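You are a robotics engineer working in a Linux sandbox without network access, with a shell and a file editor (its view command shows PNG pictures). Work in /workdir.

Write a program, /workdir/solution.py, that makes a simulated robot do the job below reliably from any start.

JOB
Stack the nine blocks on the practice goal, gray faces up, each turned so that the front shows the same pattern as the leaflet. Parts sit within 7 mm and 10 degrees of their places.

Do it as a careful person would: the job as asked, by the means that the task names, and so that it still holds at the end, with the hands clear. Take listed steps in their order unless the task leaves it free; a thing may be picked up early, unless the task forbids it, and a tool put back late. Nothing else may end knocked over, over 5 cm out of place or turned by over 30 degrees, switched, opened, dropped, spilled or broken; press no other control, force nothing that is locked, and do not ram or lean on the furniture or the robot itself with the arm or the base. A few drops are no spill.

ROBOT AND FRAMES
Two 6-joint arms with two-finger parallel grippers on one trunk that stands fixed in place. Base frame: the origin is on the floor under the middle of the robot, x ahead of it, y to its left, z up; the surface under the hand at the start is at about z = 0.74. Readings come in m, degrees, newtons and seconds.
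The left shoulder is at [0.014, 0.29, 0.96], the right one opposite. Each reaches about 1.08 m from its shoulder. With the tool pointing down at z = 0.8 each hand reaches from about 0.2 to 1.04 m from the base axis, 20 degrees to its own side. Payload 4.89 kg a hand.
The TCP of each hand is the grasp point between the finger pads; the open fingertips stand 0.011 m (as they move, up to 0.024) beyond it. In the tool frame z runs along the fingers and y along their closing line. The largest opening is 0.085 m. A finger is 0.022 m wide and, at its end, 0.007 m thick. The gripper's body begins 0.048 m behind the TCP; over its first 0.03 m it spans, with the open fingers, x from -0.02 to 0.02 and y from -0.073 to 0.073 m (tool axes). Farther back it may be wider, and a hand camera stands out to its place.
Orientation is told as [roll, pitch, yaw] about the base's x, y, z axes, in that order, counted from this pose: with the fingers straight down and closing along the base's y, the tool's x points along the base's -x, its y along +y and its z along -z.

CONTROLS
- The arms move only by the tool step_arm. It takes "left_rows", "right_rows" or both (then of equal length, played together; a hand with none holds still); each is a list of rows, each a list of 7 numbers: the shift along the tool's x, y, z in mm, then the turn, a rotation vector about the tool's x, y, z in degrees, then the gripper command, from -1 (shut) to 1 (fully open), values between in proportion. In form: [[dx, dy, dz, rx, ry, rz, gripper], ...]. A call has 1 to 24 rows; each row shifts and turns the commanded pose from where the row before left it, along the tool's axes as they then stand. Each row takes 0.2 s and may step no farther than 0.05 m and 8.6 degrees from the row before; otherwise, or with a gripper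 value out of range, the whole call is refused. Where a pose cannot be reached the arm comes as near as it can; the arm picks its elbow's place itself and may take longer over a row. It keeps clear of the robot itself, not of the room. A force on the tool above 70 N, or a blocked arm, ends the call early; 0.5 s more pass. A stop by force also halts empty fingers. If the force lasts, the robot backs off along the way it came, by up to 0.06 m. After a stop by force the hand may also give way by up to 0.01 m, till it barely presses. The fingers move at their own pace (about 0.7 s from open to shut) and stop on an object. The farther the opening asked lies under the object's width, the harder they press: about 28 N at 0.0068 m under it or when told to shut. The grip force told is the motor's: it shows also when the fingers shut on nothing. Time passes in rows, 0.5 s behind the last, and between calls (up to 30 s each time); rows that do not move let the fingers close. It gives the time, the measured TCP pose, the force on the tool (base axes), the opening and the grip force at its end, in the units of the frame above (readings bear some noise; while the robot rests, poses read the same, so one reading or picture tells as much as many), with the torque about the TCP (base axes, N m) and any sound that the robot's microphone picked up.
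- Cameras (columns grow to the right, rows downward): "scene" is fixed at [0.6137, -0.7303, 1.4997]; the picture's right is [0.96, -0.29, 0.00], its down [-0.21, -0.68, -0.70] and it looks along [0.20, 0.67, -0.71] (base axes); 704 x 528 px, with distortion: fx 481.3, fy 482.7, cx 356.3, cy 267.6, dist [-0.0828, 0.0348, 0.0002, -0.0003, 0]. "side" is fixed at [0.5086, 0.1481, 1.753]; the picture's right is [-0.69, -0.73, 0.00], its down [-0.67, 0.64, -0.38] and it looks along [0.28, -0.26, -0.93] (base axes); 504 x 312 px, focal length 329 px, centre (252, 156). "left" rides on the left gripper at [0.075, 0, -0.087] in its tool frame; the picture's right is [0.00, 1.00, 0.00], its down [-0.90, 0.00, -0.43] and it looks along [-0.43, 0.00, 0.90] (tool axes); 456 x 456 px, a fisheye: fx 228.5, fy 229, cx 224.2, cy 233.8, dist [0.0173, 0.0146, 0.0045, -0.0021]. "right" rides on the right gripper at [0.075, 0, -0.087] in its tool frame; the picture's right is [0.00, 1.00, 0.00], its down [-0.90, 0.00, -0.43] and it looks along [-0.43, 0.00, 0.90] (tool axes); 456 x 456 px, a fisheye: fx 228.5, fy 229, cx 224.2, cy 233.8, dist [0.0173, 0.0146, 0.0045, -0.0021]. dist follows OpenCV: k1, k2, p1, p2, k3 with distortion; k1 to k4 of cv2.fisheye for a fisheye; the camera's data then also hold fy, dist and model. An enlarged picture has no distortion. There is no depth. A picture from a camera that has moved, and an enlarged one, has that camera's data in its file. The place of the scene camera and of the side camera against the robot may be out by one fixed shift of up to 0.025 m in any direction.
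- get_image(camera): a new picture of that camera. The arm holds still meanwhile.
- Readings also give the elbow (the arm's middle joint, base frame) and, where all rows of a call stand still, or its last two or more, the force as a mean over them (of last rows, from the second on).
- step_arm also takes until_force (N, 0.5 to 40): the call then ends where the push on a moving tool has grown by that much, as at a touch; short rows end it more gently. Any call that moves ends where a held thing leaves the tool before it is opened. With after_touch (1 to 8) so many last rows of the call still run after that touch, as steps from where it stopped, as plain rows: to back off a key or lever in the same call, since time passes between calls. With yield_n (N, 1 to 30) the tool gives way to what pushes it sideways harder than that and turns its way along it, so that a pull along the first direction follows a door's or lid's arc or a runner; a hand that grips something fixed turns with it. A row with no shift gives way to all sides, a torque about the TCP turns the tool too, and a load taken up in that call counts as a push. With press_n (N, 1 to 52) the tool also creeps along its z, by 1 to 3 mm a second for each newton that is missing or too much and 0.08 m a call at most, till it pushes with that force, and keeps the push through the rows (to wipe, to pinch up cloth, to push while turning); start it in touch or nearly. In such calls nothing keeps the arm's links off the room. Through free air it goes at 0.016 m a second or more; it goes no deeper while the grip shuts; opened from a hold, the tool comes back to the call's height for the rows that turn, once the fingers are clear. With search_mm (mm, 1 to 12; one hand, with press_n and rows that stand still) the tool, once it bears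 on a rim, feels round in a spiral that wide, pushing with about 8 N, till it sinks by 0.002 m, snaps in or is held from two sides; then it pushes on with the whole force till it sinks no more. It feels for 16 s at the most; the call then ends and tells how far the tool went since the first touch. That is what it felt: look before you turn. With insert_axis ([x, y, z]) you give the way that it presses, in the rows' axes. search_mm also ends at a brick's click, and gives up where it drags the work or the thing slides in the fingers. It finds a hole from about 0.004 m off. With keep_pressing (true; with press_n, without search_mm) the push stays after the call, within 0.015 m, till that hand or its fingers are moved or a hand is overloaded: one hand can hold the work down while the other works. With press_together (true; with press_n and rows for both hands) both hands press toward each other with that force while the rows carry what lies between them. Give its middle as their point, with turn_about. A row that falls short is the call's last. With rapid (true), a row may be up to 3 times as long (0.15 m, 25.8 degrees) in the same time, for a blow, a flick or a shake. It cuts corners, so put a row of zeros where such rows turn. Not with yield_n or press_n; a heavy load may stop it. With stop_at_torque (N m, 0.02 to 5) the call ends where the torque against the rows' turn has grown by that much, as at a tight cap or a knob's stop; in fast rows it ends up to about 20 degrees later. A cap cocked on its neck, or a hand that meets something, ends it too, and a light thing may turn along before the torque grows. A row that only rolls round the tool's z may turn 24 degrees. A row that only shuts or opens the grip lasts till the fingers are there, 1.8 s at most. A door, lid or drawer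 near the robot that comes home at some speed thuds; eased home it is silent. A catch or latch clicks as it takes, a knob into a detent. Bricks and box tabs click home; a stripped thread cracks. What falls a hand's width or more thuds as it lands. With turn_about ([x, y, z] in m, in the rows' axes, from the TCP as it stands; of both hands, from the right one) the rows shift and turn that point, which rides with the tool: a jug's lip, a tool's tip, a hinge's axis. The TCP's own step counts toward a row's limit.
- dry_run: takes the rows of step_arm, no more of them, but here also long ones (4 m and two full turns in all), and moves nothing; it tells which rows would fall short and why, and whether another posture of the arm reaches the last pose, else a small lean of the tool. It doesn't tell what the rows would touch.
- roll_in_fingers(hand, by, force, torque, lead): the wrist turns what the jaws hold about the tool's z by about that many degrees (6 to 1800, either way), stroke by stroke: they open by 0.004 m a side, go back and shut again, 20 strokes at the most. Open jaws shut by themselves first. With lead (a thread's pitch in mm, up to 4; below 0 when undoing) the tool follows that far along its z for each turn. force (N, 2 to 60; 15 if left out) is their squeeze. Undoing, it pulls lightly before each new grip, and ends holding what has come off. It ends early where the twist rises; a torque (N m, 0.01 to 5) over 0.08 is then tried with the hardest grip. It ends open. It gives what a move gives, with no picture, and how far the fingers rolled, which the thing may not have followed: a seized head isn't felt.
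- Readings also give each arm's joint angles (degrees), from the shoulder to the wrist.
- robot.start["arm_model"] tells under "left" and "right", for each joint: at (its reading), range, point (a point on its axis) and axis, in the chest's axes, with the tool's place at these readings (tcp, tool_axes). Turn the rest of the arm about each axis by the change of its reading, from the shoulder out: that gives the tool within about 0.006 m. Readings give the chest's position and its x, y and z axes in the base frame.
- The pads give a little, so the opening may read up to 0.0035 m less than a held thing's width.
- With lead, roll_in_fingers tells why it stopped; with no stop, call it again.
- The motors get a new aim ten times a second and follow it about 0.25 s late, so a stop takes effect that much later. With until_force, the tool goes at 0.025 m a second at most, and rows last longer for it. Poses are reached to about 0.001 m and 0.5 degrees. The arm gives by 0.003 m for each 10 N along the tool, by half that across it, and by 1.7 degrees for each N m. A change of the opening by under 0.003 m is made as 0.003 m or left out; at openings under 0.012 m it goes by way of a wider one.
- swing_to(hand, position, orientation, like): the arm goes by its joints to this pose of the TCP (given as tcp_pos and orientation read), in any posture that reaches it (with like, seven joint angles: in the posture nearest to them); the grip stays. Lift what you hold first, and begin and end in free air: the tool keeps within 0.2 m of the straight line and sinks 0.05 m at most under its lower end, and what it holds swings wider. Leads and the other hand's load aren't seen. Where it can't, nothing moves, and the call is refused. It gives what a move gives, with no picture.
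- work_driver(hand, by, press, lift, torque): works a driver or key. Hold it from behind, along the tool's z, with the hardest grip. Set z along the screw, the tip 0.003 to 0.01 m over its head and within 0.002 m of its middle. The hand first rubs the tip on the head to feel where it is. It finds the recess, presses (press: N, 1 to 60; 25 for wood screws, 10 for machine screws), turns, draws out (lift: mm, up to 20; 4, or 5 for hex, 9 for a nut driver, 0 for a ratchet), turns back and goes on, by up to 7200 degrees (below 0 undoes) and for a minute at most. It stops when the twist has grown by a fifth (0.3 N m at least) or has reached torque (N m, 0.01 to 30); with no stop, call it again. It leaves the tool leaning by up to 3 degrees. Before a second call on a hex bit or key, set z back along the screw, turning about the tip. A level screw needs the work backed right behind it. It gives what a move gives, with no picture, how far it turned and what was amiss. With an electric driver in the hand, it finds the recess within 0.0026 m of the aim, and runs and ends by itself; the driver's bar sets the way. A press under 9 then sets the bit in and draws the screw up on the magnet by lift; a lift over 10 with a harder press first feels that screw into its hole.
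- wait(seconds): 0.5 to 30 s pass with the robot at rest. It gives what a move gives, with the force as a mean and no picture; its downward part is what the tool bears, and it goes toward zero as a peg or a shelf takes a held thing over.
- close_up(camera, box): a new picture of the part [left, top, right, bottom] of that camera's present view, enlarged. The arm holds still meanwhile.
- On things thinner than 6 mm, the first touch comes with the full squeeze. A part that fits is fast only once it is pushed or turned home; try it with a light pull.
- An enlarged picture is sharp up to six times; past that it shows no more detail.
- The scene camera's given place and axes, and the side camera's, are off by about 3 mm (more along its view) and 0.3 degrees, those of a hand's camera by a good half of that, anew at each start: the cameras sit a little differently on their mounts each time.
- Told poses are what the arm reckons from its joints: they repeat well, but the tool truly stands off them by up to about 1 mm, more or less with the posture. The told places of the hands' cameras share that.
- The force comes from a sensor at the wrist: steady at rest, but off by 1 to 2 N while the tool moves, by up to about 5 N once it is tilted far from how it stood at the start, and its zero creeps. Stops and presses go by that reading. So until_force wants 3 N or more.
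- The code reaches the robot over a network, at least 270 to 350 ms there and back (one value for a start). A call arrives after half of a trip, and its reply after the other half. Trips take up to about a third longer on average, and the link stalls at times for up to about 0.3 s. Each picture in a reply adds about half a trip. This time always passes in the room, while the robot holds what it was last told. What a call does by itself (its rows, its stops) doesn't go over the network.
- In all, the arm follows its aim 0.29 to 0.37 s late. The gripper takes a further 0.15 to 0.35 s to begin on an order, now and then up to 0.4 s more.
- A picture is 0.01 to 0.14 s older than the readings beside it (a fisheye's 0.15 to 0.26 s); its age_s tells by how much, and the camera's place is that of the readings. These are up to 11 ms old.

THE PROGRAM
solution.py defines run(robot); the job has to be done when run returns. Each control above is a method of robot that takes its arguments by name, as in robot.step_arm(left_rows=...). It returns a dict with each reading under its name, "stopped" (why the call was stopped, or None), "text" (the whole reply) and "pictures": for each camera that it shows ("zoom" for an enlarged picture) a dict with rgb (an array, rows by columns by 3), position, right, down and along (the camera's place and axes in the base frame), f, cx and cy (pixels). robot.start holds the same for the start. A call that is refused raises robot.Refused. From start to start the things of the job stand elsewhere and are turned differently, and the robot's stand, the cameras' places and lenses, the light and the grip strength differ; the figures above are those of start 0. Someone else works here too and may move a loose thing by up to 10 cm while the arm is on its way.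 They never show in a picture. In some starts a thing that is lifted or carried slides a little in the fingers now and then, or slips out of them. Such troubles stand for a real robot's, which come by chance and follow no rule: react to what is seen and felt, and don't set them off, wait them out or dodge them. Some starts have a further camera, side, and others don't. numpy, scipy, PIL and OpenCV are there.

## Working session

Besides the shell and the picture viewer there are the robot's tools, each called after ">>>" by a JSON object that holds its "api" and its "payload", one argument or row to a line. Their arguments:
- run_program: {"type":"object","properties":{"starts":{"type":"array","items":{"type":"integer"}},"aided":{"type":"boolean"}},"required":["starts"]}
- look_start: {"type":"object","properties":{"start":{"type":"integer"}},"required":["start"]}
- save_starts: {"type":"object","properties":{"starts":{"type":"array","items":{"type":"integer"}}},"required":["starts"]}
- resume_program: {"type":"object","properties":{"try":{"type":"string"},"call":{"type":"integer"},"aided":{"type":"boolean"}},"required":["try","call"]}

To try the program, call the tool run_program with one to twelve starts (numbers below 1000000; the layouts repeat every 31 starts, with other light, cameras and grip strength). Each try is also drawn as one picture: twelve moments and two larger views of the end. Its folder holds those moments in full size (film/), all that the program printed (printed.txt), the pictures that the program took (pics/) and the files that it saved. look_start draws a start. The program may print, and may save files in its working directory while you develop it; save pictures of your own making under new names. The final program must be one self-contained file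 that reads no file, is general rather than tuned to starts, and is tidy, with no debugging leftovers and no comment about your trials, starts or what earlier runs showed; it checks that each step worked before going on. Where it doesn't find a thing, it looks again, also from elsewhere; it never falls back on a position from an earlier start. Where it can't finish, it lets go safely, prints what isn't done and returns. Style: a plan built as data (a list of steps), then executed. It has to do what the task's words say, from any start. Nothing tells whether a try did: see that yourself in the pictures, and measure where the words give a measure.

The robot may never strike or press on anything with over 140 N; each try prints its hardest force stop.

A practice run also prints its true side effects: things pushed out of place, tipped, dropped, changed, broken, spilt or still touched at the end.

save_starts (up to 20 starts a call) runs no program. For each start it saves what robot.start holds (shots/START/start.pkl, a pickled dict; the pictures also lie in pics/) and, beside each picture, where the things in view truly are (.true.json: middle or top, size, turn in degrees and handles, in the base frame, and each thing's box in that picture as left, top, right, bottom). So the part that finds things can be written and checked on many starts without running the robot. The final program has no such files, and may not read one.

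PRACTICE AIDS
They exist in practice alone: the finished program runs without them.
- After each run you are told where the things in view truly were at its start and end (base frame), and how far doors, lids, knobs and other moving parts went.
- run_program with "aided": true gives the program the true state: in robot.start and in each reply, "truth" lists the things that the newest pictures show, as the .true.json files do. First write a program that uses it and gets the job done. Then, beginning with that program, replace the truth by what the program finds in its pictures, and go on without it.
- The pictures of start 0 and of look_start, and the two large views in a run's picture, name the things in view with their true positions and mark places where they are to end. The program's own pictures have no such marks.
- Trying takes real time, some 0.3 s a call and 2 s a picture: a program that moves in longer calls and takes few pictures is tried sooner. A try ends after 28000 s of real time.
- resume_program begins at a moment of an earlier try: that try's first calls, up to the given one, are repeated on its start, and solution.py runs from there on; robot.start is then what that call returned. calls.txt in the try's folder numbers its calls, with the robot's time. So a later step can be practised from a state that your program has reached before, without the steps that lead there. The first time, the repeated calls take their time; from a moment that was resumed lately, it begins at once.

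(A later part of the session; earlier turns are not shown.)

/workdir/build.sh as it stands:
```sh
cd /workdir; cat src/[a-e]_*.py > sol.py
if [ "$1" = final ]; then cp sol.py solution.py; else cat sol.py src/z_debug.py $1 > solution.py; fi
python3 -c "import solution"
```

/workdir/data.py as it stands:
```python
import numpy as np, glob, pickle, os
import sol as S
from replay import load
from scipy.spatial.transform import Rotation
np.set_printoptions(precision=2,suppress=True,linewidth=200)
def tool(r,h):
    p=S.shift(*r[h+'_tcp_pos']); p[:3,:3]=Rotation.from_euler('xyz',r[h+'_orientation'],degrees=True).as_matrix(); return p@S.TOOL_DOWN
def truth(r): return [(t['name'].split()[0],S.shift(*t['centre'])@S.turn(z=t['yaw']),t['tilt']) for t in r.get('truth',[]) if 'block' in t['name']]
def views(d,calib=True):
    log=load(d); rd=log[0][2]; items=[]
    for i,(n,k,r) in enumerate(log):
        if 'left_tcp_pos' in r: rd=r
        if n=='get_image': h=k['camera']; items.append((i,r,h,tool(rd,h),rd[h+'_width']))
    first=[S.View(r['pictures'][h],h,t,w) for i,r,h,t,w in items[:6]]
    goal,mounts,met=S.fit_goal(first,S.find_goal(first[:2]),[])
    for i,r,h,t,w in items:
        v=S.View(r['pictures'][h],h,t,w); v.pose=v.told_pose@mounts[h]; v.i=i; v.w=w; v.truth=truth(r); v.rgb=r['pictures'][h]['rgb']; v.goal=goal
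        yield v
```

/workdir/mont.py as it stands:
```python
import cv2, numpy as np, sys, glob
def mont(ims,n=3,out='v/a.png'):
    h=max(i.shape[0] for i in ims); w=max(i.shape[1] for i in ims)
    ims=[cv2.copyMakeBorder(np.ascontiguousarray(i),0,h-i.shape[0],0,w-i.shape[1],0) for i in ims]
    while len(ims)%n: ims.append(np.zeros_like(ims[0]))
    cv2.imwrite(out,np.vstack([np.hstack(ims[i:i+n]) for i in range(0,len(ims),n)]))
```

>>> {"api": "run_program", "payload": {
  "starts": [100,101,102,103,104,105,106,107,108,109],
  "aided": false
}}

```text
start 100: the program ran to its end; ended at 596 s after 253 calls; force stops 0; side effects: none; picture: runs/015_start100/film.png
truly, at the start (base frame, m): black practice block middle [0.757, 0.291, 0.765], turned 167.0 degrees; black practice block middle [0.768, -0.273, 0.765], turned 13.0 degrees; black practice block middle [0.711, -0.405, 0.765], turned -67.0 degrees; black practice block middle [0.906, 0.102, 0.765], turned -151.0 degrees; pink practice block middle [0.901, 0.207, 0.765], turned -116.0 degrees; pink practice block middle [0.754, 0.103, 0.765], turned 72.0 degrees; pink practice block middle [0.804, -0.461, 0.765], turned 128.0 degrees; pink practice block middle [0.735, 0.196, 0.765], turned -75.0 degrees; black practice block middle [0.93, -0.333, 0.765], turned -23.0 degrees
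truly, at the end (base frame, m): black practice block middle [0.865, -0.022, 0.795], turned 0.0 degrees; black practice block middle [0.866, -0.074, 0.795], turned 180.0 degrees; black practice block middle [0.865, -0.179, 0.795], turned -180.0 degrees; black practice block middle [0.866, -0.1, 0.948], turned 90.0 degrees; pink practice block middle [0.866, -0.127, 0.897], turned -180.0 degrees; pink practice block middle [0.866, -0.074, 0.846], turned -90.0 degrees; pink practice block middle [0.865, -0.127, 0.846], turned 90.0 degrees; pink practice block middle [0.866, -0.074, 0.897], turned -1.0 degrees; black practice block middle [0.866, -0.126, 0.795], turned 0.0 degrees
Done: find the goal and the leaflet
Done: measure the goal and find the blocks
Done: row 1, place -0.5: black triangle lower left
A black block slipped out of the right hand.
Done: row 1, place +0.5: black triangle lower right
Done: row 1, place -1.5: black triangle lower right
Done: row 1, place +1.5: black triangle lower left
Done: row 2, place -0.5: pink triangle upper right
Done: row 2, place +0.5: pink triangle upper left
Done: row 3, place -0.5: pink triangle lower right
A pink block slipped out of the right hand.
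Done: row 3, place +0.5: pink triangle lower left
Done: row 4, place +0.0: black triangle upper left
Done: check the front against the leaflet's pattern
Done: take the hands clear

start 101: the program ran to its end; ended at 535 s after 219 calls; force stops 0; side effects: none; picture: runs/015_start101/film.png
truly, at the start (base frame, m): black practice block middle [0.715, 0.403, 0.765], turned 22.0 degrees; black practice block middle [0.729, -0.177, 0.765], turned -7.0 degrees; black practice block middle [0.817, -0.346, 0.765], turned 76.0 degrees; black practice block middle [0.878, 0.249, 0.765], turned -172.0 degrees; pink practice block middle [0.974, 0.327, 0.765], turned -129.0 degrees; pink practice block middle [0.768, 0.224, 0.765], turned -85.0 degrees; pink practice block middle [1.025, -0.286, 0.765], turned 174.0 degrees; pink practice block middle [0.693, 0.233, 0.765], turned -87.0 degrees; black practice block middle [0.902, -0.217, 0.765], turned 22.0 degrees
truly, at the end (base frame, m): black practice block middle [0.865, 0.079, 0.795], turned 0.0 degrees; black practice block middle [0.865, -0.08, 0.795], turned -180.0 degrees; black practice block middle [0.866, 0.0, 0.948], turned 90.0 degrees; black practice block middle [0.864, 0.026, 0.795], turned 180.0 degrees; pink practice block middle [0.865, -0.026, 0.846], turned 90.0 degrees; pink practice block middle [0.865, 0.026, 0.846], turned -90.0 degrees; pink practice block middle [0.865, -0.026, 0.897], turned 180.0 degrees; pink practice block middle [0.865, 0.026, 0.897], turned 0.0 degrees; black practice block middle [0.865, -0.027, 0.795], turned 0.0 degrees
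Done: find the goal and the leaflet
Done: measure the goal and find the blocks
Done: row 1, place -0.5: black triangle lower left
A black block slipped out of the right hand.
Done: row 1, place +0.5: black triangle lower right
Done: row 1, place -1.5: black triangle lower right
A black block slipped out of the right hand.
Done: row 1, place +1.5: black triangle lower left
Done: row 2, place -0.5: pink triangle upper right
Done: row 2, place +0.5: pink triangle upper left
Done: row 3, place -0.5: pink triangle lower right
Done: row 3, place +0.5: pink triangle lower left
Done: row 4, place +0.0: black triangle upper left
Done: check the front against the leaflet's pattern
Done: take the hands clear

start 102: the program ran to its end; ended at 466 s after 197 calls; force stops 0; side effects: none; picture: runs/015_start102/film.png
truly, at the start (base frame, m): black practice block middle [0.694, 0.372, 0.765], turned -58.0 degrees; black practice block middle [0.721, -0.216, 0.765], turned -26.0 degrees; black practice block middle [0.712, -0.375, 0.765], turned 23.0 degrees; black practice block middle [0.85, 0.184, 0.765], turned -153.0 degrees; pink practice block middle [0.833, 0.264, 0.765], turned -90.0 degrees; pink practice block middle [0.661, 0.101, 0.765], turned -172.0 degrees; pink practice block middle [0.876, -0.412, 0.765], turned -22.0 degrees; pink practice block middle [0.705, 0.273, 0.765], turned -132.0 degrees; black practice block middle [0.828, -0.321, 0.765], turned 8.0 degrees
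truly, at the end (base frame, m): black practice block middle [0.816, 0.029, 0.795], turned 0.0 degrees; black practice block middle [0.815, -0.077, 0.795], turned 0.0 degrees; black practice block middle [0.816, -0.05, 0.948], turned 90.0 degrees; black practice block middle [0.815, -0.024, 0.795], turned 180.0 degrees; pink practice block middle [0.815, -0.024, 0.897], turned 0.0 degrees; pink practice block middle [0.815, -0.024, 0.846], turned -90.0 degrees; pink practice block middle [0.816, -0.077, 0.846], turned 90.0 degrees; pink practice block middle [0.815, -0.076, 0.897], turned -180.0 degrees; black practice block middle [0.815, -0.129, 0.795], turned 180.0 degrees
Done: find the goal and the leaflet
Done: measure the goal and find the blocks
Done: row 1, place -0.5: black triangle lower left
A black block slipped out of the right hand.
Done: row 1, place +0.5: black triangle lower right
Done: row 1, place -1.5: black triangle lower right
A black block slipped out of the right hand.
Done: row 1, place +1.5: black triangle lower left
Done: row 2, place -0.5: pink triangle upper right
Done: row 2, place +0.5: pink triangle upper left
Done: row 3, place -0.5: pink triangle lower right
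Done: row 3, place +0.5: pink triangle lower left
Done: row 4, place +0.0: black triangle upper left
Done: check the front against the leaflet's pattern
Done: take the hands clear

start 103: the program ran to its end; ended at 454 s after 184 calls; force stops 0; side effects: none; picture: runs/015_start103/film.png
truly, at the start (base frame, m): black practice block middle [0.86, 0.42, 0.765], turned 67.0 degrees; black practice block middle [0.701, -0.26, 0.765], turned 18.0 degrees; black practice block middle [0.645, -0.379, 0.765], turned 109.0 degrees; black practice block middle [0.818, 0.167, 0.765], turned 103.0 degrees; pink practice block middle [0.863, 0.263, 0.765], turned 160.0 degrees; pink practice block middle [0.688, 0.047, 0.765], turned -55.0 degrees; pink practice block middle [0.982, -0.309, 0.765], turned -19.0 degrees; pink practice block middle [0.724, 0.18, 0.765], turned 144.0 degrees; black practice block middle [0.894, -0.262, 0.765], turned -40.0 degrees
truly, at the end (base frame, m): black practice block middle [0.815, 0.029, 0.795], turned 0.0 degrees; black practice block middle [0.815, -0.128, 0.795], turned -180.0 degrees; black practice block middle [0.815, -0.05, 0.948], turned 90.0 degrees; black practice block middle [0.815, -0.024, 0.795], turned -180.0 degrees; pink practice block middle [0.815, -0.076, 0.897], turned 180.0 degrees; pink practice block middle [0.815, -0.023, 0.846], turned -90.0 degrees; pink practice block middle [0.816, -0.023, 0.897], turned 0.0 degrees; pink practice block middle [0.815, -0.076, 0.846], turned 90.0 degrees; black practice block middle [0.815, -0.076, 0.795], turned 0.0 degrees
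Done: find the goal and the leaflet
Done: measure the goal and find the blocks
Done: row 1, place -0.5: black triangle lower left
Done: row 1, place +0.5: black triangle lower right
Done: row 1, place -1.5: black triangle lower right
Done: row 1, place +1.5: black triangle lower left
Done: row 2, place -0.5: pink triangle upper right
Done: row 2, place +0.5: pink triangle upper left
Done: row 3, place -0.5: pink triangle lower right
Done: row 3, place +0.5: pink triangle lower left
Done: row 4, place +0.0: black triangle upper left
Done: check the front against the leaflet's pattern
Done: take the hands clear

start 104: the program ran to its end; ended at 447 s after 180 calls; force stops 0; side effects: none; picture: runs/015_start104/film.png
truly, at the start (base frame, m): black practice block middle [0.86, 0.455, 0.765], turned 101.0 degrees; black practice block middle [0.731, -0.133, 0.765], turned 4.0 degrees; black practice block middle [0.811, -0.235, 0.765], turned 64.0 degrees; black practice block middle [0.901, 0.23, 0.765], turned -147.0 degrees; pink practice block middle [0.9, 0.334, 0.765], turned -176.0 degrees; pink practice block middle [0.808, 0.236, 0.765], turned -96.0 degrees; pink practice block middle [0.974, -0.347, 0.765], turned 112.0 degrees; pink practice block middle [0.725, 0.31, 0.765], turned -78.0 degrees; black practice block middle [1.006, -0.147, 0.765], turned -4.0 degrees
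truly, at the end (base frame, m): black practice block middle [0.864, 0.079, 0.795], turned 0.0 degrees; black practice block middle [0.864, -0.026, 0.795], turned 0.0 degrees; black practice block middle [0.865, -0.079, 0.795], turned 180.0 degrees; black practice block middle [0.866, 0.027, 0.795], turned -180.0 degrees; pink practice block middle [0.865, -0.027, 0.846], turned 90.0 degrees; pink practice block middle [0.866, 0.026, 0.846], turned -90.0 degrees; pink practice block middle [0.865, -0.026, 0.897], turned -180.0 degrees; pink practice block middle [0.865, 0.027, 0.897], turned 0.0 degrees; black practice block middle [0.865, 0.001, 0.948], turned 90.0 degrees
Done: find the goal and the leaflet
Done: measure the goal and find the blocks
Done: row 1, place -0.5: black triangle lower left
Done: row 1, place +0.5: black triangle lower right
Done: row 1, place -1.5: black triangle lower right
Done: row 1, place +1.5: black triangle lower left
Done: row 2, place -0.5: pink triangle upper right
Done: row 2, place +0.5: pink triangle upper left
Done: row 3, place -0.5: pink triangle lower right
Done: row 3, place +0.5: pink triangle lower left
Done: row 4, place +0.0: black triangle upper left
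Done: check the front against the leaflet's pattern
Done: take the hands clear

start 105: the program ran to its end; ended at 558 s after 235 calls; force stops 0; side effects: none; picture: runs/015_start105/film.png
truly, at the start (base frame, m): black practice block middle [0.858, 0.288, 0.765], turned 105.0 degrees; black practice block middle [0.764, -0.352, 0.765], turned 78.0 degrees; black practice block middle [0.7, -0.448, 0.765], turned 81.0 degrees; black practice block middle [0.956, 0.062, 0.765], turned -178.0 degrees; pink practice block middle [0.897, 0.156, 0.765], turned -42.0 degrees; pink practice block middle [0.728, 0.083, 0.765], turned -19.0 degrees; pink practice block middle [0.863, -0.477, 0.765], turned 98.0 degrees; pink practice block middle [0.876, 0.049, 0.765], turned -103.0 degrees; black practice block middle [0.861, -0.399, 0.765], turned 5.0 degrees
truly, at the end (base frame, m): black practice block middle [0.865, -0.229, 0.795], turned 180.0 degrees; black practice block middle [0.865, -0.124, 0.795], turned -180.0 degrees; black practice block middle [0.865, -0.07, 0.795], turned 0.0 degrees; black practice block middle [0.865, -0.151, 0.948], turned 90.0 degrees; pink practice block middle [0.865, -0.177, 0.897], turned 180.0 degrees; pink practice block middle [0.865, -0.124, 0.846], turned -90.0 degrees; pink practice block middle [0.865, -0.176, 0.846], turned 90.0 degrees; pink practice block middle [0.865, -0.124, 0.897], turned 0.0 degrees; black practice block middle [0.865, -0.177, 0.795], turned 0.0 degrees
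Done: find the goal and the leaflet
Done: measure the goal and find the blocks
Done: row 1, place -0.5: black triangle lower left
Done: row 1, place +0.5: black triangle lower right
Done: row 1, place -1.5: black triangle lower right
Done: row 1, place +1.5: black triangle lower left
Done: row 2, place -0.5: pink triangle upper right
Done: row 2, place +0.5: pink triangle upper left
Done: row 3, place -0.5: pink triangle lower right
Done: row 3, place +0.5: pink triangle lower left
A black block slipped out of the right hand.
Done: row 4, place +0.0: black triangle upper left
Done: check the front against the leaflet's pattern
Done: take the hands clear

start 106: the program ran to its end; ended at 539 s after 215 calls; force stops 0; side effects: none; picture: runs/015_start106/film.png
truly, at the start (base frame, m): black practice block middle [0.781, 0.417, 0.765], turned -164.0 degrees; black practice block middle [0.678, -0.227, 0.765], turned 81.0 degrees; black practice block middle [0.744, -0.324, 0.765], turned 88.0 degrees; black practice block middle [0.871, 0.176, 0.765], turned 168.0 degrees; pink practice block middle [0.872, 0.253, 0.765], turned -87.0 degrees; pink practice block middle [0.714, 0.186, 0.765], turned -91.0 degrees; pink practice block middle [0.888, -0.331, 0.765], turned -158.0 degrees; pink practice block middle [0.719, 0.263, 0.765], turned 0.0 degrees; black practice block middle [0.774, -0.189, 0.765], turned -30.0 degrees
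truly, at the end (base frame, m): black practice block middle [0.815, 0.079, 0.795], turned 0.0 degrees; black practice block middle [0.815, 0.027, 0.795], turned -180.0 degrees; black practice block middle [0.815, -0.079, 0.795], turned -180.0 degrees; black practice block middle [0.816, -0.027, 0.795], turned 0.0 degrees; pink practice block middle [0.814, 0.027, 0.846], turned -90.0 degrees; pink practice block middle [0.816, -0.027, 0.846], turned 90.0 degrees; pink practice block middle [0.815, -0.027, 0.897], turned 180.0 degrees; pink practice block middle [0.815, 0.026, 0.897], turned 0.0 degrees; black practice block middle [0.814, 0.0, 0.948], turned 90.0 degrees
Done: find the goal and the leaflet
Done: measure the goal and find the blocks
Done: row 1, place -0.5: black triangle lower left
A black block slipped out of the right hand.
A black block slipped out of the left hand.
A black block slipped out of the left hand.
Done: row 1, place +0.5: black triangle lower right
Done: row 1, place -1.5: black triangle lower right
Done: row 1, place +1.5: black triangle lower left
Done: row 2, place -0.5: pink triangle upper right
Done: row 2, place +0.5: pink triangle upper left
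Done: row 3, place -0.5: pink triangle lower right
Done: row 3, place +0.5: pink triangle lower left
Done: row 4, place +0.0: black triangle upper left
Done: check the front against the leaflet's pattern
Done: take the hands clear

start 107: the program ran to its end; ended at 517 s after 212 calls; force stops 0; side effects: none; picture: runs/015_start107/film.png
truly, at the start (base frame, m): black practice block middle [0.909, 0.238, 0.765], turned 8.0 degrees; black practice block middle [0.659, -0.344, 0.765], turned -14.0 degrees; black practice block middle [0.696, -0.479, 0.765], turned 54.0 degrees; black practice block middle [0.92, 0.062, 0.765], turned -148.0 degrees; pink practice block middle [0.831, 0.087, 0.765], turned -70.0 degrees; pink practice block middle [0.745, 0.074, 0.765], turned -95.0 degrees; pink practice block middle [0.945, -0.513, 0.765], turned 105.0 degrees; pink practice block middle [0.745, 0.201, 0.765], turned -126.0 degrees; black practice block middle [0.946, -0.247, 0.765], turned 26.0 degrees
truly, at the end (base frame, m): black practice block middle [0.815, -0.23, 0.795], turned -180.0 degrees; black practice block middle [0.815, -0.176, 0.795], turned 0.0 degrees; black practice block middle [0.816, -0.124, 0.795], turned -180.0 degrees; black practice block middle [0.815, -0.15, 0.948], turned 90.0 degrees; pink practice block middle [0.815, -0.124, 0.897], turned 0.0 degrees; pink practice block middle [0.815, -0.124, 0.846], turned -90.0 degrees; pink practice block middle [0.815, -0.176, 0.846], turned 90.0 degrees; pink practice block middle [0.815, -0.175, 0.897], turned -180.0 degrees; black practice block middle [0.815, -0.071, 0.795], turned 0.0 degrees
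Done: find the goal and the leaflet
Done: measure the goal and find the blocks
Done: row 1, place -0.5: black triangle lower left
Done: row 1, place +0.5: black triangle lower right
Done: row 1, place -1.5: black triangle lower right
Done: row 1, place +1.5: black triangle lower left
Done: row 2, place -0.5: pink triangle upper right
Done: row 2, place +0.5: pink triangle upper left
Done: row 3, place -0.5: pink triangle lower right
Done: row 3, place +0.5: pink triangle lower left
Done: row 4, place +0.0: black triangle upper left
Done: check the front against the leaflet's pattern
Done: take the hands clear

start 108: the program ran to its end; ended at 562 s after 221 calls; force stops 0; side effects: none; picture: runs/015_start108/film.png
truly, at the start (base frame, m): black practice block middle [0.853, 0.433, 0.765], turned 111.0 degrees; black practice block middle [0.701, -0.125, 0.765], turned -168.0 degrees; black practice block middle [0.708, -0.348, 0.765], turned -32.0 degrees; black practice block middle [0.942, 0.218, 0.765], turned -140.0 degrees; pink practice block middle [0.939, 0.342, 0.765], turned 157.0 degrees; pink practice block middle [0.764, 0.18, 0.765], turned -47.0 degrees; pink practice block middle [0.961, -0.336, 0.765], turned -85.0 degrees; pink practice block middle [0.784, 0.294, 0.765], turned -96.0 degrees; black practice block middle [0.808, -0.195, 0.765], turned 176.0 degrees; leaflet middle [1.099, 0.327, 0.873], turned -90.0 degrees
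truly, at the end (base frame, m): black practice block middle [0.865, 0.078, 0.795], turned 0.0 degrees; black practice block middle [0.865, 0.025, 0.795], turned 179.0 degrees; black practice block middle [0.866, -0.079, 0.795], turned 179.0 degrees; black practice block middle [0.863, -0.002, 0.948], turned 89.0 degrees; pink practice block middle [0.864, -0.027, 0.846], turned 90.0 degrees; pink practice block middle [0.866, 0.027, 0.846], turned -91.0 degrees; pink practice block middle [0.866, -0.026, 0.897], turned 180.0 degrees; pink practice block middle [0.866, 0.026, 0.897], turned -1.0 degrees; black practice block middle [0.866, -0.027, 0.795], turned -1.0 degrees
Done: find the goal and the leaflet
Done: measure the goal and find the blocks
Done: row 1, place -0.5: black triangle lower left
Done: row 1, place +0.5: black triangle lower right
Done: row 1, place -1.5: black triangle lower right
A black block slipped out of the right hand.
A black block slipped out of the right hand.
Done: row 1, place +1.5: black triangle lower left
Done: row 2, place -0.5: pink triangle upper right
Done: row 2, place +0.5: pink triangle upper left
Done: row 3, place -0.5: pink triangle lower right
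Done: row 3, place +0.5: pink triangle lower left
Done: row 4, place +0.0: black triangle upper left
Done: check the front against the leaflet's pattern
Done: take the hands clear

start 109: the program ran to its end; ended at 640 s after 255 calls; force stops 0; side effects: none; picture: runs/015_start109/film.png
truly, at the start (base frame, m): black practice block middle [0.879, 0.439, 0.765], turned 98.0 degrees; black practice block middle [0.638, -0.196, 0.765], turned 0.0 degrees; black practice block middle [0.725, -0.343, 0.765], turned 95.0 degrees; black practice block middle [0.884, 0.232, 0.765], turned -28.0 degrees; pink practice block middle [0.851, 0.365, 0.765], turned -85.0 degrees; pink practice block middle [0.683, 0.184, 0.765], turned -97.0 degrees; pink practice block middle [0.904, -0.33, 0.765], turned -45.0 degrees; pink practice block middle [0.796, 0.224, 0.765], turned -61.0 degrees; black practice block middle [0.775, -0.241, 0.765], turned -152.0 degrees
truly, at the end (base frame, m): black practice block middle [0.814, 0.0, 0.948], turned 90.0 degrees; black practice block middle [0.815, -0.078, 0.795], turned 180.0 degrees; black practice block middle [0.815, -0.027, 0.795], turned 0.0 degrees; black practice block middle [0.815, 0.079, 0.795], turned 0.0 degrees; pink practice block middle [0.815, -0.029, 0.897], turned -180.0 degrees; pink practice block middle [0.814, 0.026, 0.846], turned -90.0 degrees; pink practice block middle [0.815, -0.028, 0.846], turned 90.0 degrees; pink practice block middle [0.814, 0.026, 0.897], turned 0.0 degrees; black practice block middle [0.815, 0.026, 0.795], turned 180.0 degrees
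Done: find the goal and the leaflet
Done: measure the goal and find the blocks
Done: row 1, place -0.5: black triangle lower left
A black block slipped out of the left hand.
A black block slipped out of the left hand.
A black block slipped out of the right hand.
A black block slipped out of the right hand.
Done: row 1, place +0.5: black triangle lower right
Done: row 1, place -1.5: black triangle lower right
Done: row 1, place +1.5: black triangle lower left
Done: row 2, place -0.5: pink triangle upper right
Done: row 2, place +0.5: pink triangle upper left
Done: row 3, place -0.5: pink triangle lower right
Done: row 3, place +0.5: pink triangle lower left
A black block slipped out of the left hand.
Done: row 4, place +0.0: black triangle upper left
Done: check the front against the leaflet's pattern
Done: take the hands clear
```

```bash
cd /workdir && ls runs/015_start100 && for d in runs/012_* runs/013_* runs/015_*; do echo "$d $(grep -c slipped $d/printed.txt)"; done; head -30 runs/015_start109/calls.txt | cut -c1-250; cat runs/015_start109/printed.txt | tail -8 | cut -c1-300
```

```text
calls.txt
film
film.png
pics
printed.txt
solution.py
runs/012_start15 1
runs/012_start17 1
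runs/012_start19 0
runs/012_start20 0
runs/012_start21 2
runs/012_start22 0
runs/012_start23 4
runs/012_start24 0
runs/012_start25 0
runs/012_start26 0
runs/013_start0 1
runs/013_start24 0
runs/013_start27 0
runs/013_start28 0
runs/013_start29 0
runs/013_start30 0
runs/013_start55 0
runs/013_start86 0
runs/015_start100 2
runs/015_start101 2
runs/015_start102 2
runs/015_start103 0
runs/015_start104 0
runs/015_start105 1
runs/015_start106 3
runs/015_start107 0
runs/015_start108 2
runs/015_start109 5
1 3.0 s step_arm
2 3.3 s get_image
3 6.4 s step_arm
4 6.8 s get_image
5 12.2 s step_arm
6 16.6 s step_arm
7 17.0 s get_image
8 23.0 s step_arm
9 23.4 s get_image
10 28.2 s step_arm
11 33.2 s step_arm
12 33.7 s get_image
13 39.8 s step_arm
14 40.1 s get_image
15 53.4 s step_arm
16 53.8 s get_image
17 59.5 s step_arm
18 59.9 s get_image
19 65.3 s step_arm
20 68.4 s step_arm
21 68.7 s get_image
22 73.4 s step_arm
23 73.8 s get_image
24 80.2 s step_arm
25 84.4 s step_arm
26 84.8 s get_image
27 89.0 s step_arm
28 89.3 s get_image
29 92.0 s step_arm
30 93.9 s step_arm
Done: row 2, place -0.5: pink triangle upper right
Done: row 2, place +0.5: pink triangle upper left
Done: row 3, place -0.5: pink triangle lower right
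Done: row 3, place +0.5: pink triangle lower left
A black block slipped out of the left hand.
Done: row 4, place +0.0: black triangle upper left
Done: check the front against the leaflet's pattern
Done: take the hands clear
```

View /workdir/runs/015_start109/film.png

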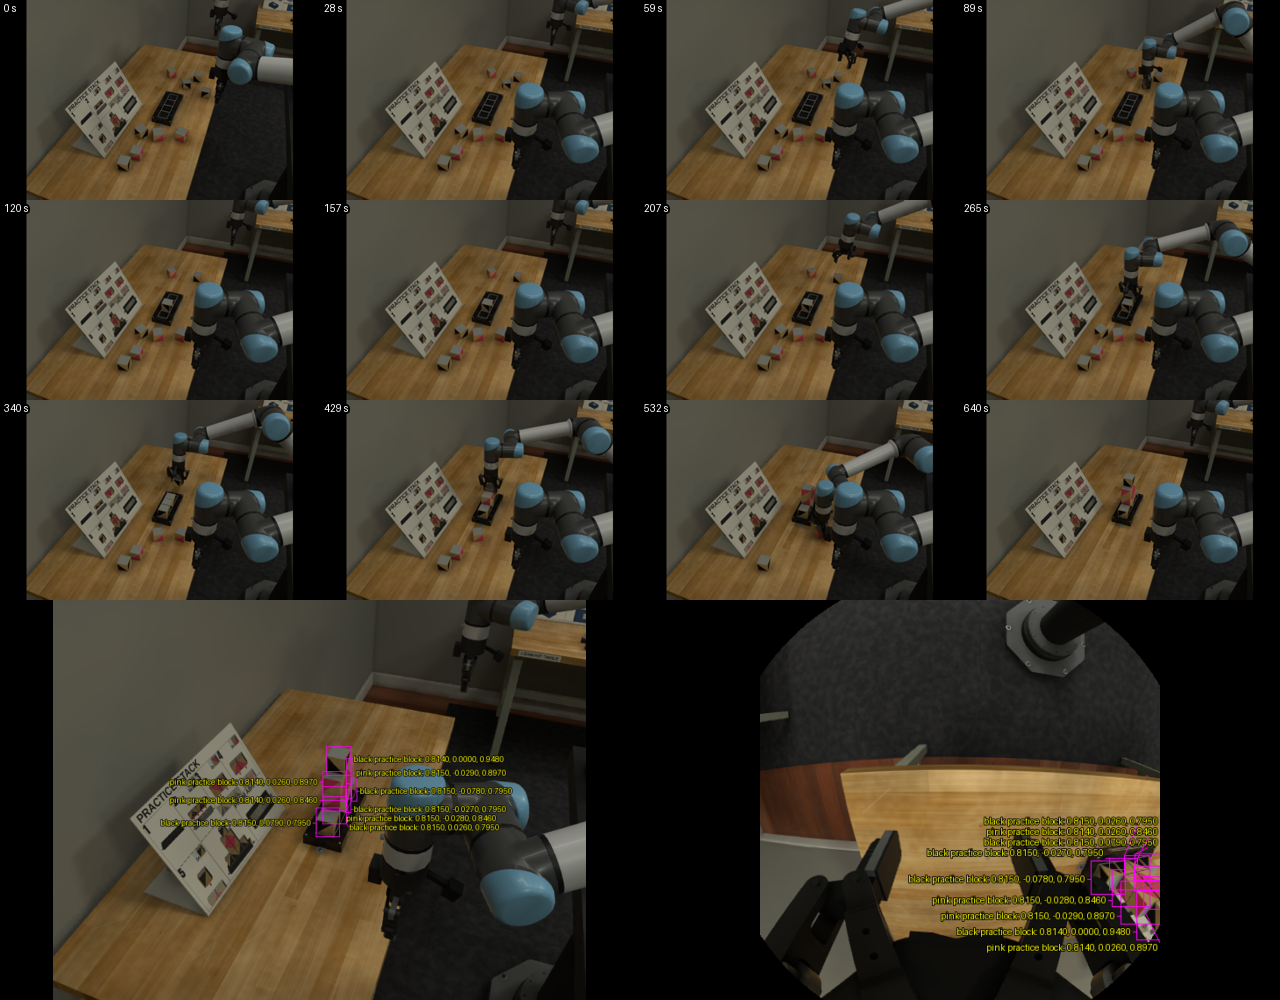

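```bash
cd /workdir && cat > fronts.py <<'E'
import sys,glob,cv2,numpy as np
tiles=[]
for d in sorted(glob.glob(f'runs/{sys.argv[1]}_*')):
    p=sorted(glob.glob(d+'/pics/*.png'))[-1]
    im=cv2.imread(p)[60:330,90:360]
    im=np.clip(im*(200/np.percentile(im,97)),0,255).astype(np.uint8)
    im=cv2.resize(im,(330,330),interpolation=cv2.INTER_CUBIC)
    cv2.putText(im,d.split('start')[1],(5,20),0,0.7,(0,255,0),2)
    tiles.append(im)
while len(tiles)%4: tiles.append(np.zeros_like(tiles[0]))
cv2.imwrite('v/a.png',np.vstack([np.hstack(tiles[i:i+4]) for i in range(0,len(tiles),4)]))
E
python3 fronts.py 015; cp solution.py v/final_015.py; cp -r src v/src_015; ls v | head -50; cat src/z_debug.py
```

```text
a.png
b.png
c.png
conf.npy
final_015.py
held.npy
held0.pkl
held1.pkl
o1.txt
rest.npy
rows.npy
sc0.png
sc1.png
sc2.png
src_009
src_010
src_011
src_014
src_015


# ==== development harness ====
import pickle, time, traceback, faulthandler
_HANG=open("hang.txt","w")
np.set_printoptions(precision=1, suppress=True, linewidth=220)
_LOG=[]; _TXT=[]; _T=[0.0]
def dbg(*a): _TXT.append(f"[{len(_LOG)-1} {_T[0]:.0f}s] "+" ".join(map(str,a)))
def yaw_of(pose): return np.degrees(np.arctan2(pose[1, 0], pose[0, 0]))
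def fmt(p): return f"({p[0,3]*1000:.1f},{p[1,3]*1000:.1f},{p[2,3]*1000:.1f} yaw {yaw_of(p):.1f} tilt {np.degrees(np.arccos(np.clip(abs(p[2,2]),0,1))):.1f})"
class _Rec:
    def __init__(s,r): s._r=r; s.start=r.start; s.Refused=r.Refused; _LOG.append(('start',{},r.start))
    def __getattr__(s,n):
        f=getattr(s._r,n)
        def g(**k):
            if len(_LOG)>420: raise RuntimeError('too many calls')
            faulthandler.dump_traceback_later(900,exit=True,file=_HANG)
            r=f(**k); _LOG.append((n,k,r)); _T[0]=r.get('time_s',_T[0])
            if n=='step_arm':
                h='left' if 'left_rows' in k else 'right'
                extra=[(a,b) for a,b in r.items() if a not in s.start and 'allow' not in a and 'mean' not in a and a!='truth' and not a.startswith('stopped')]
                if (r['stopped'] and k.get('until_force')!=TOUCH_FORCE-1) or extra: dbg('   ',(r['stopped'] or '').replace('the force on the tool changed by as much as was asked','touch').split('; the commanded')[0][:120],r[h+'_tcp_pos'],r[h+'_width'],r[h+'_wrist_force'],extra or '')
            return r
        return g
def _wrap(cls,name,after):
    f=getattr(cls,name)
    def g(self,*a,**k):
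        return after(self,lambda:f(self,*a,**k),*a)
    setattr(cls,name,g)
def _transfer(self,call,m):
    dbg('MOVE',m.block.colour,fmt(m.block.pose),m.arm.hand,'tool',fmt(m.block.pose@m.grasp@TOOL_DOWN)[-22:],'->',fmt(m.target),fmt(m.target@m.grasp@TOOL_DOWN)[-22:]); _STAT['moves']+=1
    r=call()
    if m.block in self.world.blocks: dbg('  result',(m.block.pose-m.target)[:3,3]*1000,round(angle_between(m.block.pose,m.target),1))
    return r
def _grasp(self,call):
    g=inverse(self.carried.grasp); n=len(_Q); r=call(); h=inverse(self.carried.grasp)
    q=[x for x,fr in _Q[n:] if fr is HELD or fr is SLID]
    if distance(g,h)>0.002 or angle_between(g,h)>2.5: _STAT['slides']+=1
    if distance(g,h)>0.002 or angle_between(g,h)>2.5 or q[0]<0.6: dbg('  grasp',h[:3,3]*1000,'change',(h-g)[:3,3]*1000,round(angle_between(g,h),1),'q',round(float(q[0]),2),round(float(max(q)),2))
    return r
def _update(self,call,view,*a):
    old=list(self.blocks); r=call()
    for b in old:
        if b not in self.blocks: dbg('  - gone',b.colour,fmt(b.pose)); _STAT['gone']+=1
    for b in self.blocks:
        if b not in old: dbg('  + new',b.colour,fmt(b.pose),b.certain)
    return r
def _travel(self,call,arm,end,*a):
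    r=call()
    if not r: dbg('  travel failed',arm.hand,fmt(arm.aim),fmt(end)); _STAT['travelfail']+=1
    return r
def _say(name):
    def f(self,call,*a):
        r=call()
        if not r: dbg('  ',name,'failed'); _STAT[name+' fail']+=1
        return r
    return f
def _init(self,call,*a): _JOB.append(self); return call()
import collections
_STAT=collections.Counter(); _JOB=[]; _Q=[]
_fit=fit_block
def fit_block(view,pose,colour,boxes,freedom,*a,**k):
    r=_fit(view,pose,colour,boxes,freedom,*a,**k); _Q.append((r.quality,freedom)); return r
_wrap(Job,'transfer',_transfer); _wrap(Job,'measure_grasp',_grasp); _wrap(World,'update',_update); _wrap(Job,'travel',_travel); _wrap(Job,'__init__',_init)
for _n in ('pick','set_down','still_there'): _wrap(Job,_n,_say(_n))
_run=run; _print=print
def print(*a):
    if not str(a[0]).startswith('Done'): _print(*a); dbg(*a)
def run(robot):
    t0=time.process_time()
    try: _run(_Rec(robot))
    except Exception: _print(traceback.format_exc())
    finally:
        j=_JOB[-1]; w=j.world
        if w.goal is not None:
            dbg('goal',fmt(w.goal),[np.r_[a.mount[:3,3]*1000] for a in j.arms],w.leaflet and fmt(w.leaflet.pose))
            for b in w.blocks: dbg('final',b.colour,fmt(b.pose))
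            _print('goal',fmt(w.goal),dict(_STAT),'cpu',round(time.process_time()-t0))
        if getattr(robot,'replay',False) is not True:
            open('dbg.txt','w').write("\n".join(_TXT)+"\n")
            pickle.dump([(n,k,{**r,'pictures':{c:{a:b for a,b in p.items() if a!='rgb'} for c,p in r['pictures'].items()}}) for n,k,r in _LOG],open('log.pkl','wb'))
```

View /workdir/v/a.png

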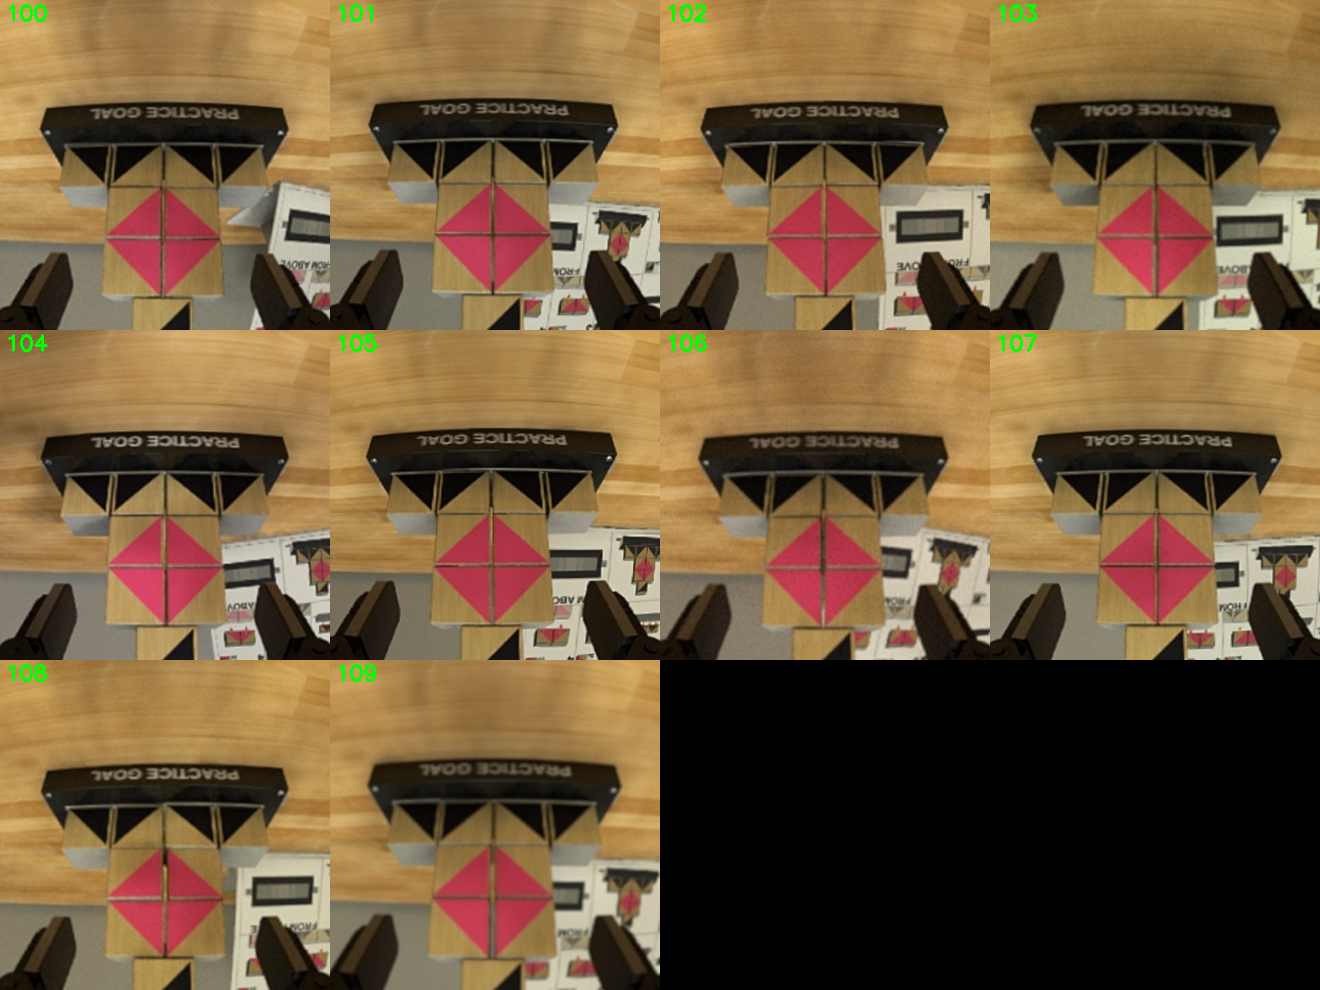

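```bash
cd /workdir && sh build.sh && cat short.sh t26.py pv.py
```

```text
sed -E 's/([0-9])\.[0-9]([,) ])/\1\2/g; s/ tilt 0\)/)/g; s/tool [-0-9. ]*yaw/tool/; s/\) [-0-9. ]*yaw ([-0-9]+)( tilt [0-9]+)?\)$/) \1\2/; s/  +/ /g' "$@" | cut -c1-170
import pickle,sys
d,a,b=sys.argv[1],int(sys.argv[2]),int(sys.argv[3]); seen=set()
for i,(n,k,r) in enumerate(pickle.load(open(f'runs/{d}/log.pkl','rb'))):
    T=[(t['name'][0],*t['centre'],t['yaw'],t['tilt']) for t in r.get('truth',[]) if 'block' in t['name']]; new=[t for t in T if t not in seen]; seen|=set(T)
    if a<=i<=b:
        if n=='step_arm':
            h='left' if 'left_rows' in k else 'right'; print(i,h[0],len(k[h+'_rows']),k.get('until_force',''),r[h+'_tcp_pos'],r[h+'_width'],r[h+'_wrist_force'],(r['stopped'] or '')[:18])
        elif new: print(i,n,new)
from data import *
import cv2,sys
from mont import mont
ims=[]
for d,idx in eval(sys.argv[1]):
    log=load('runs/'+d)
    for i in idx:
        r=log[i][2]; im=list(r['pictures'].values())[0]['rgb'][::-1,::-1,::-1].copy()
        ims.append(cv2.putText(im,f'{d} {i}',(0,450),0,0.5,(255,255,255)))
        print(d,i,[(t['name'][:1],t['centre'],t['yaw'],t['tilt']) for t in r.get('truth',[]) if t['tilt']>1 and 'block' in t['name']])
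mont(ims,3)
```

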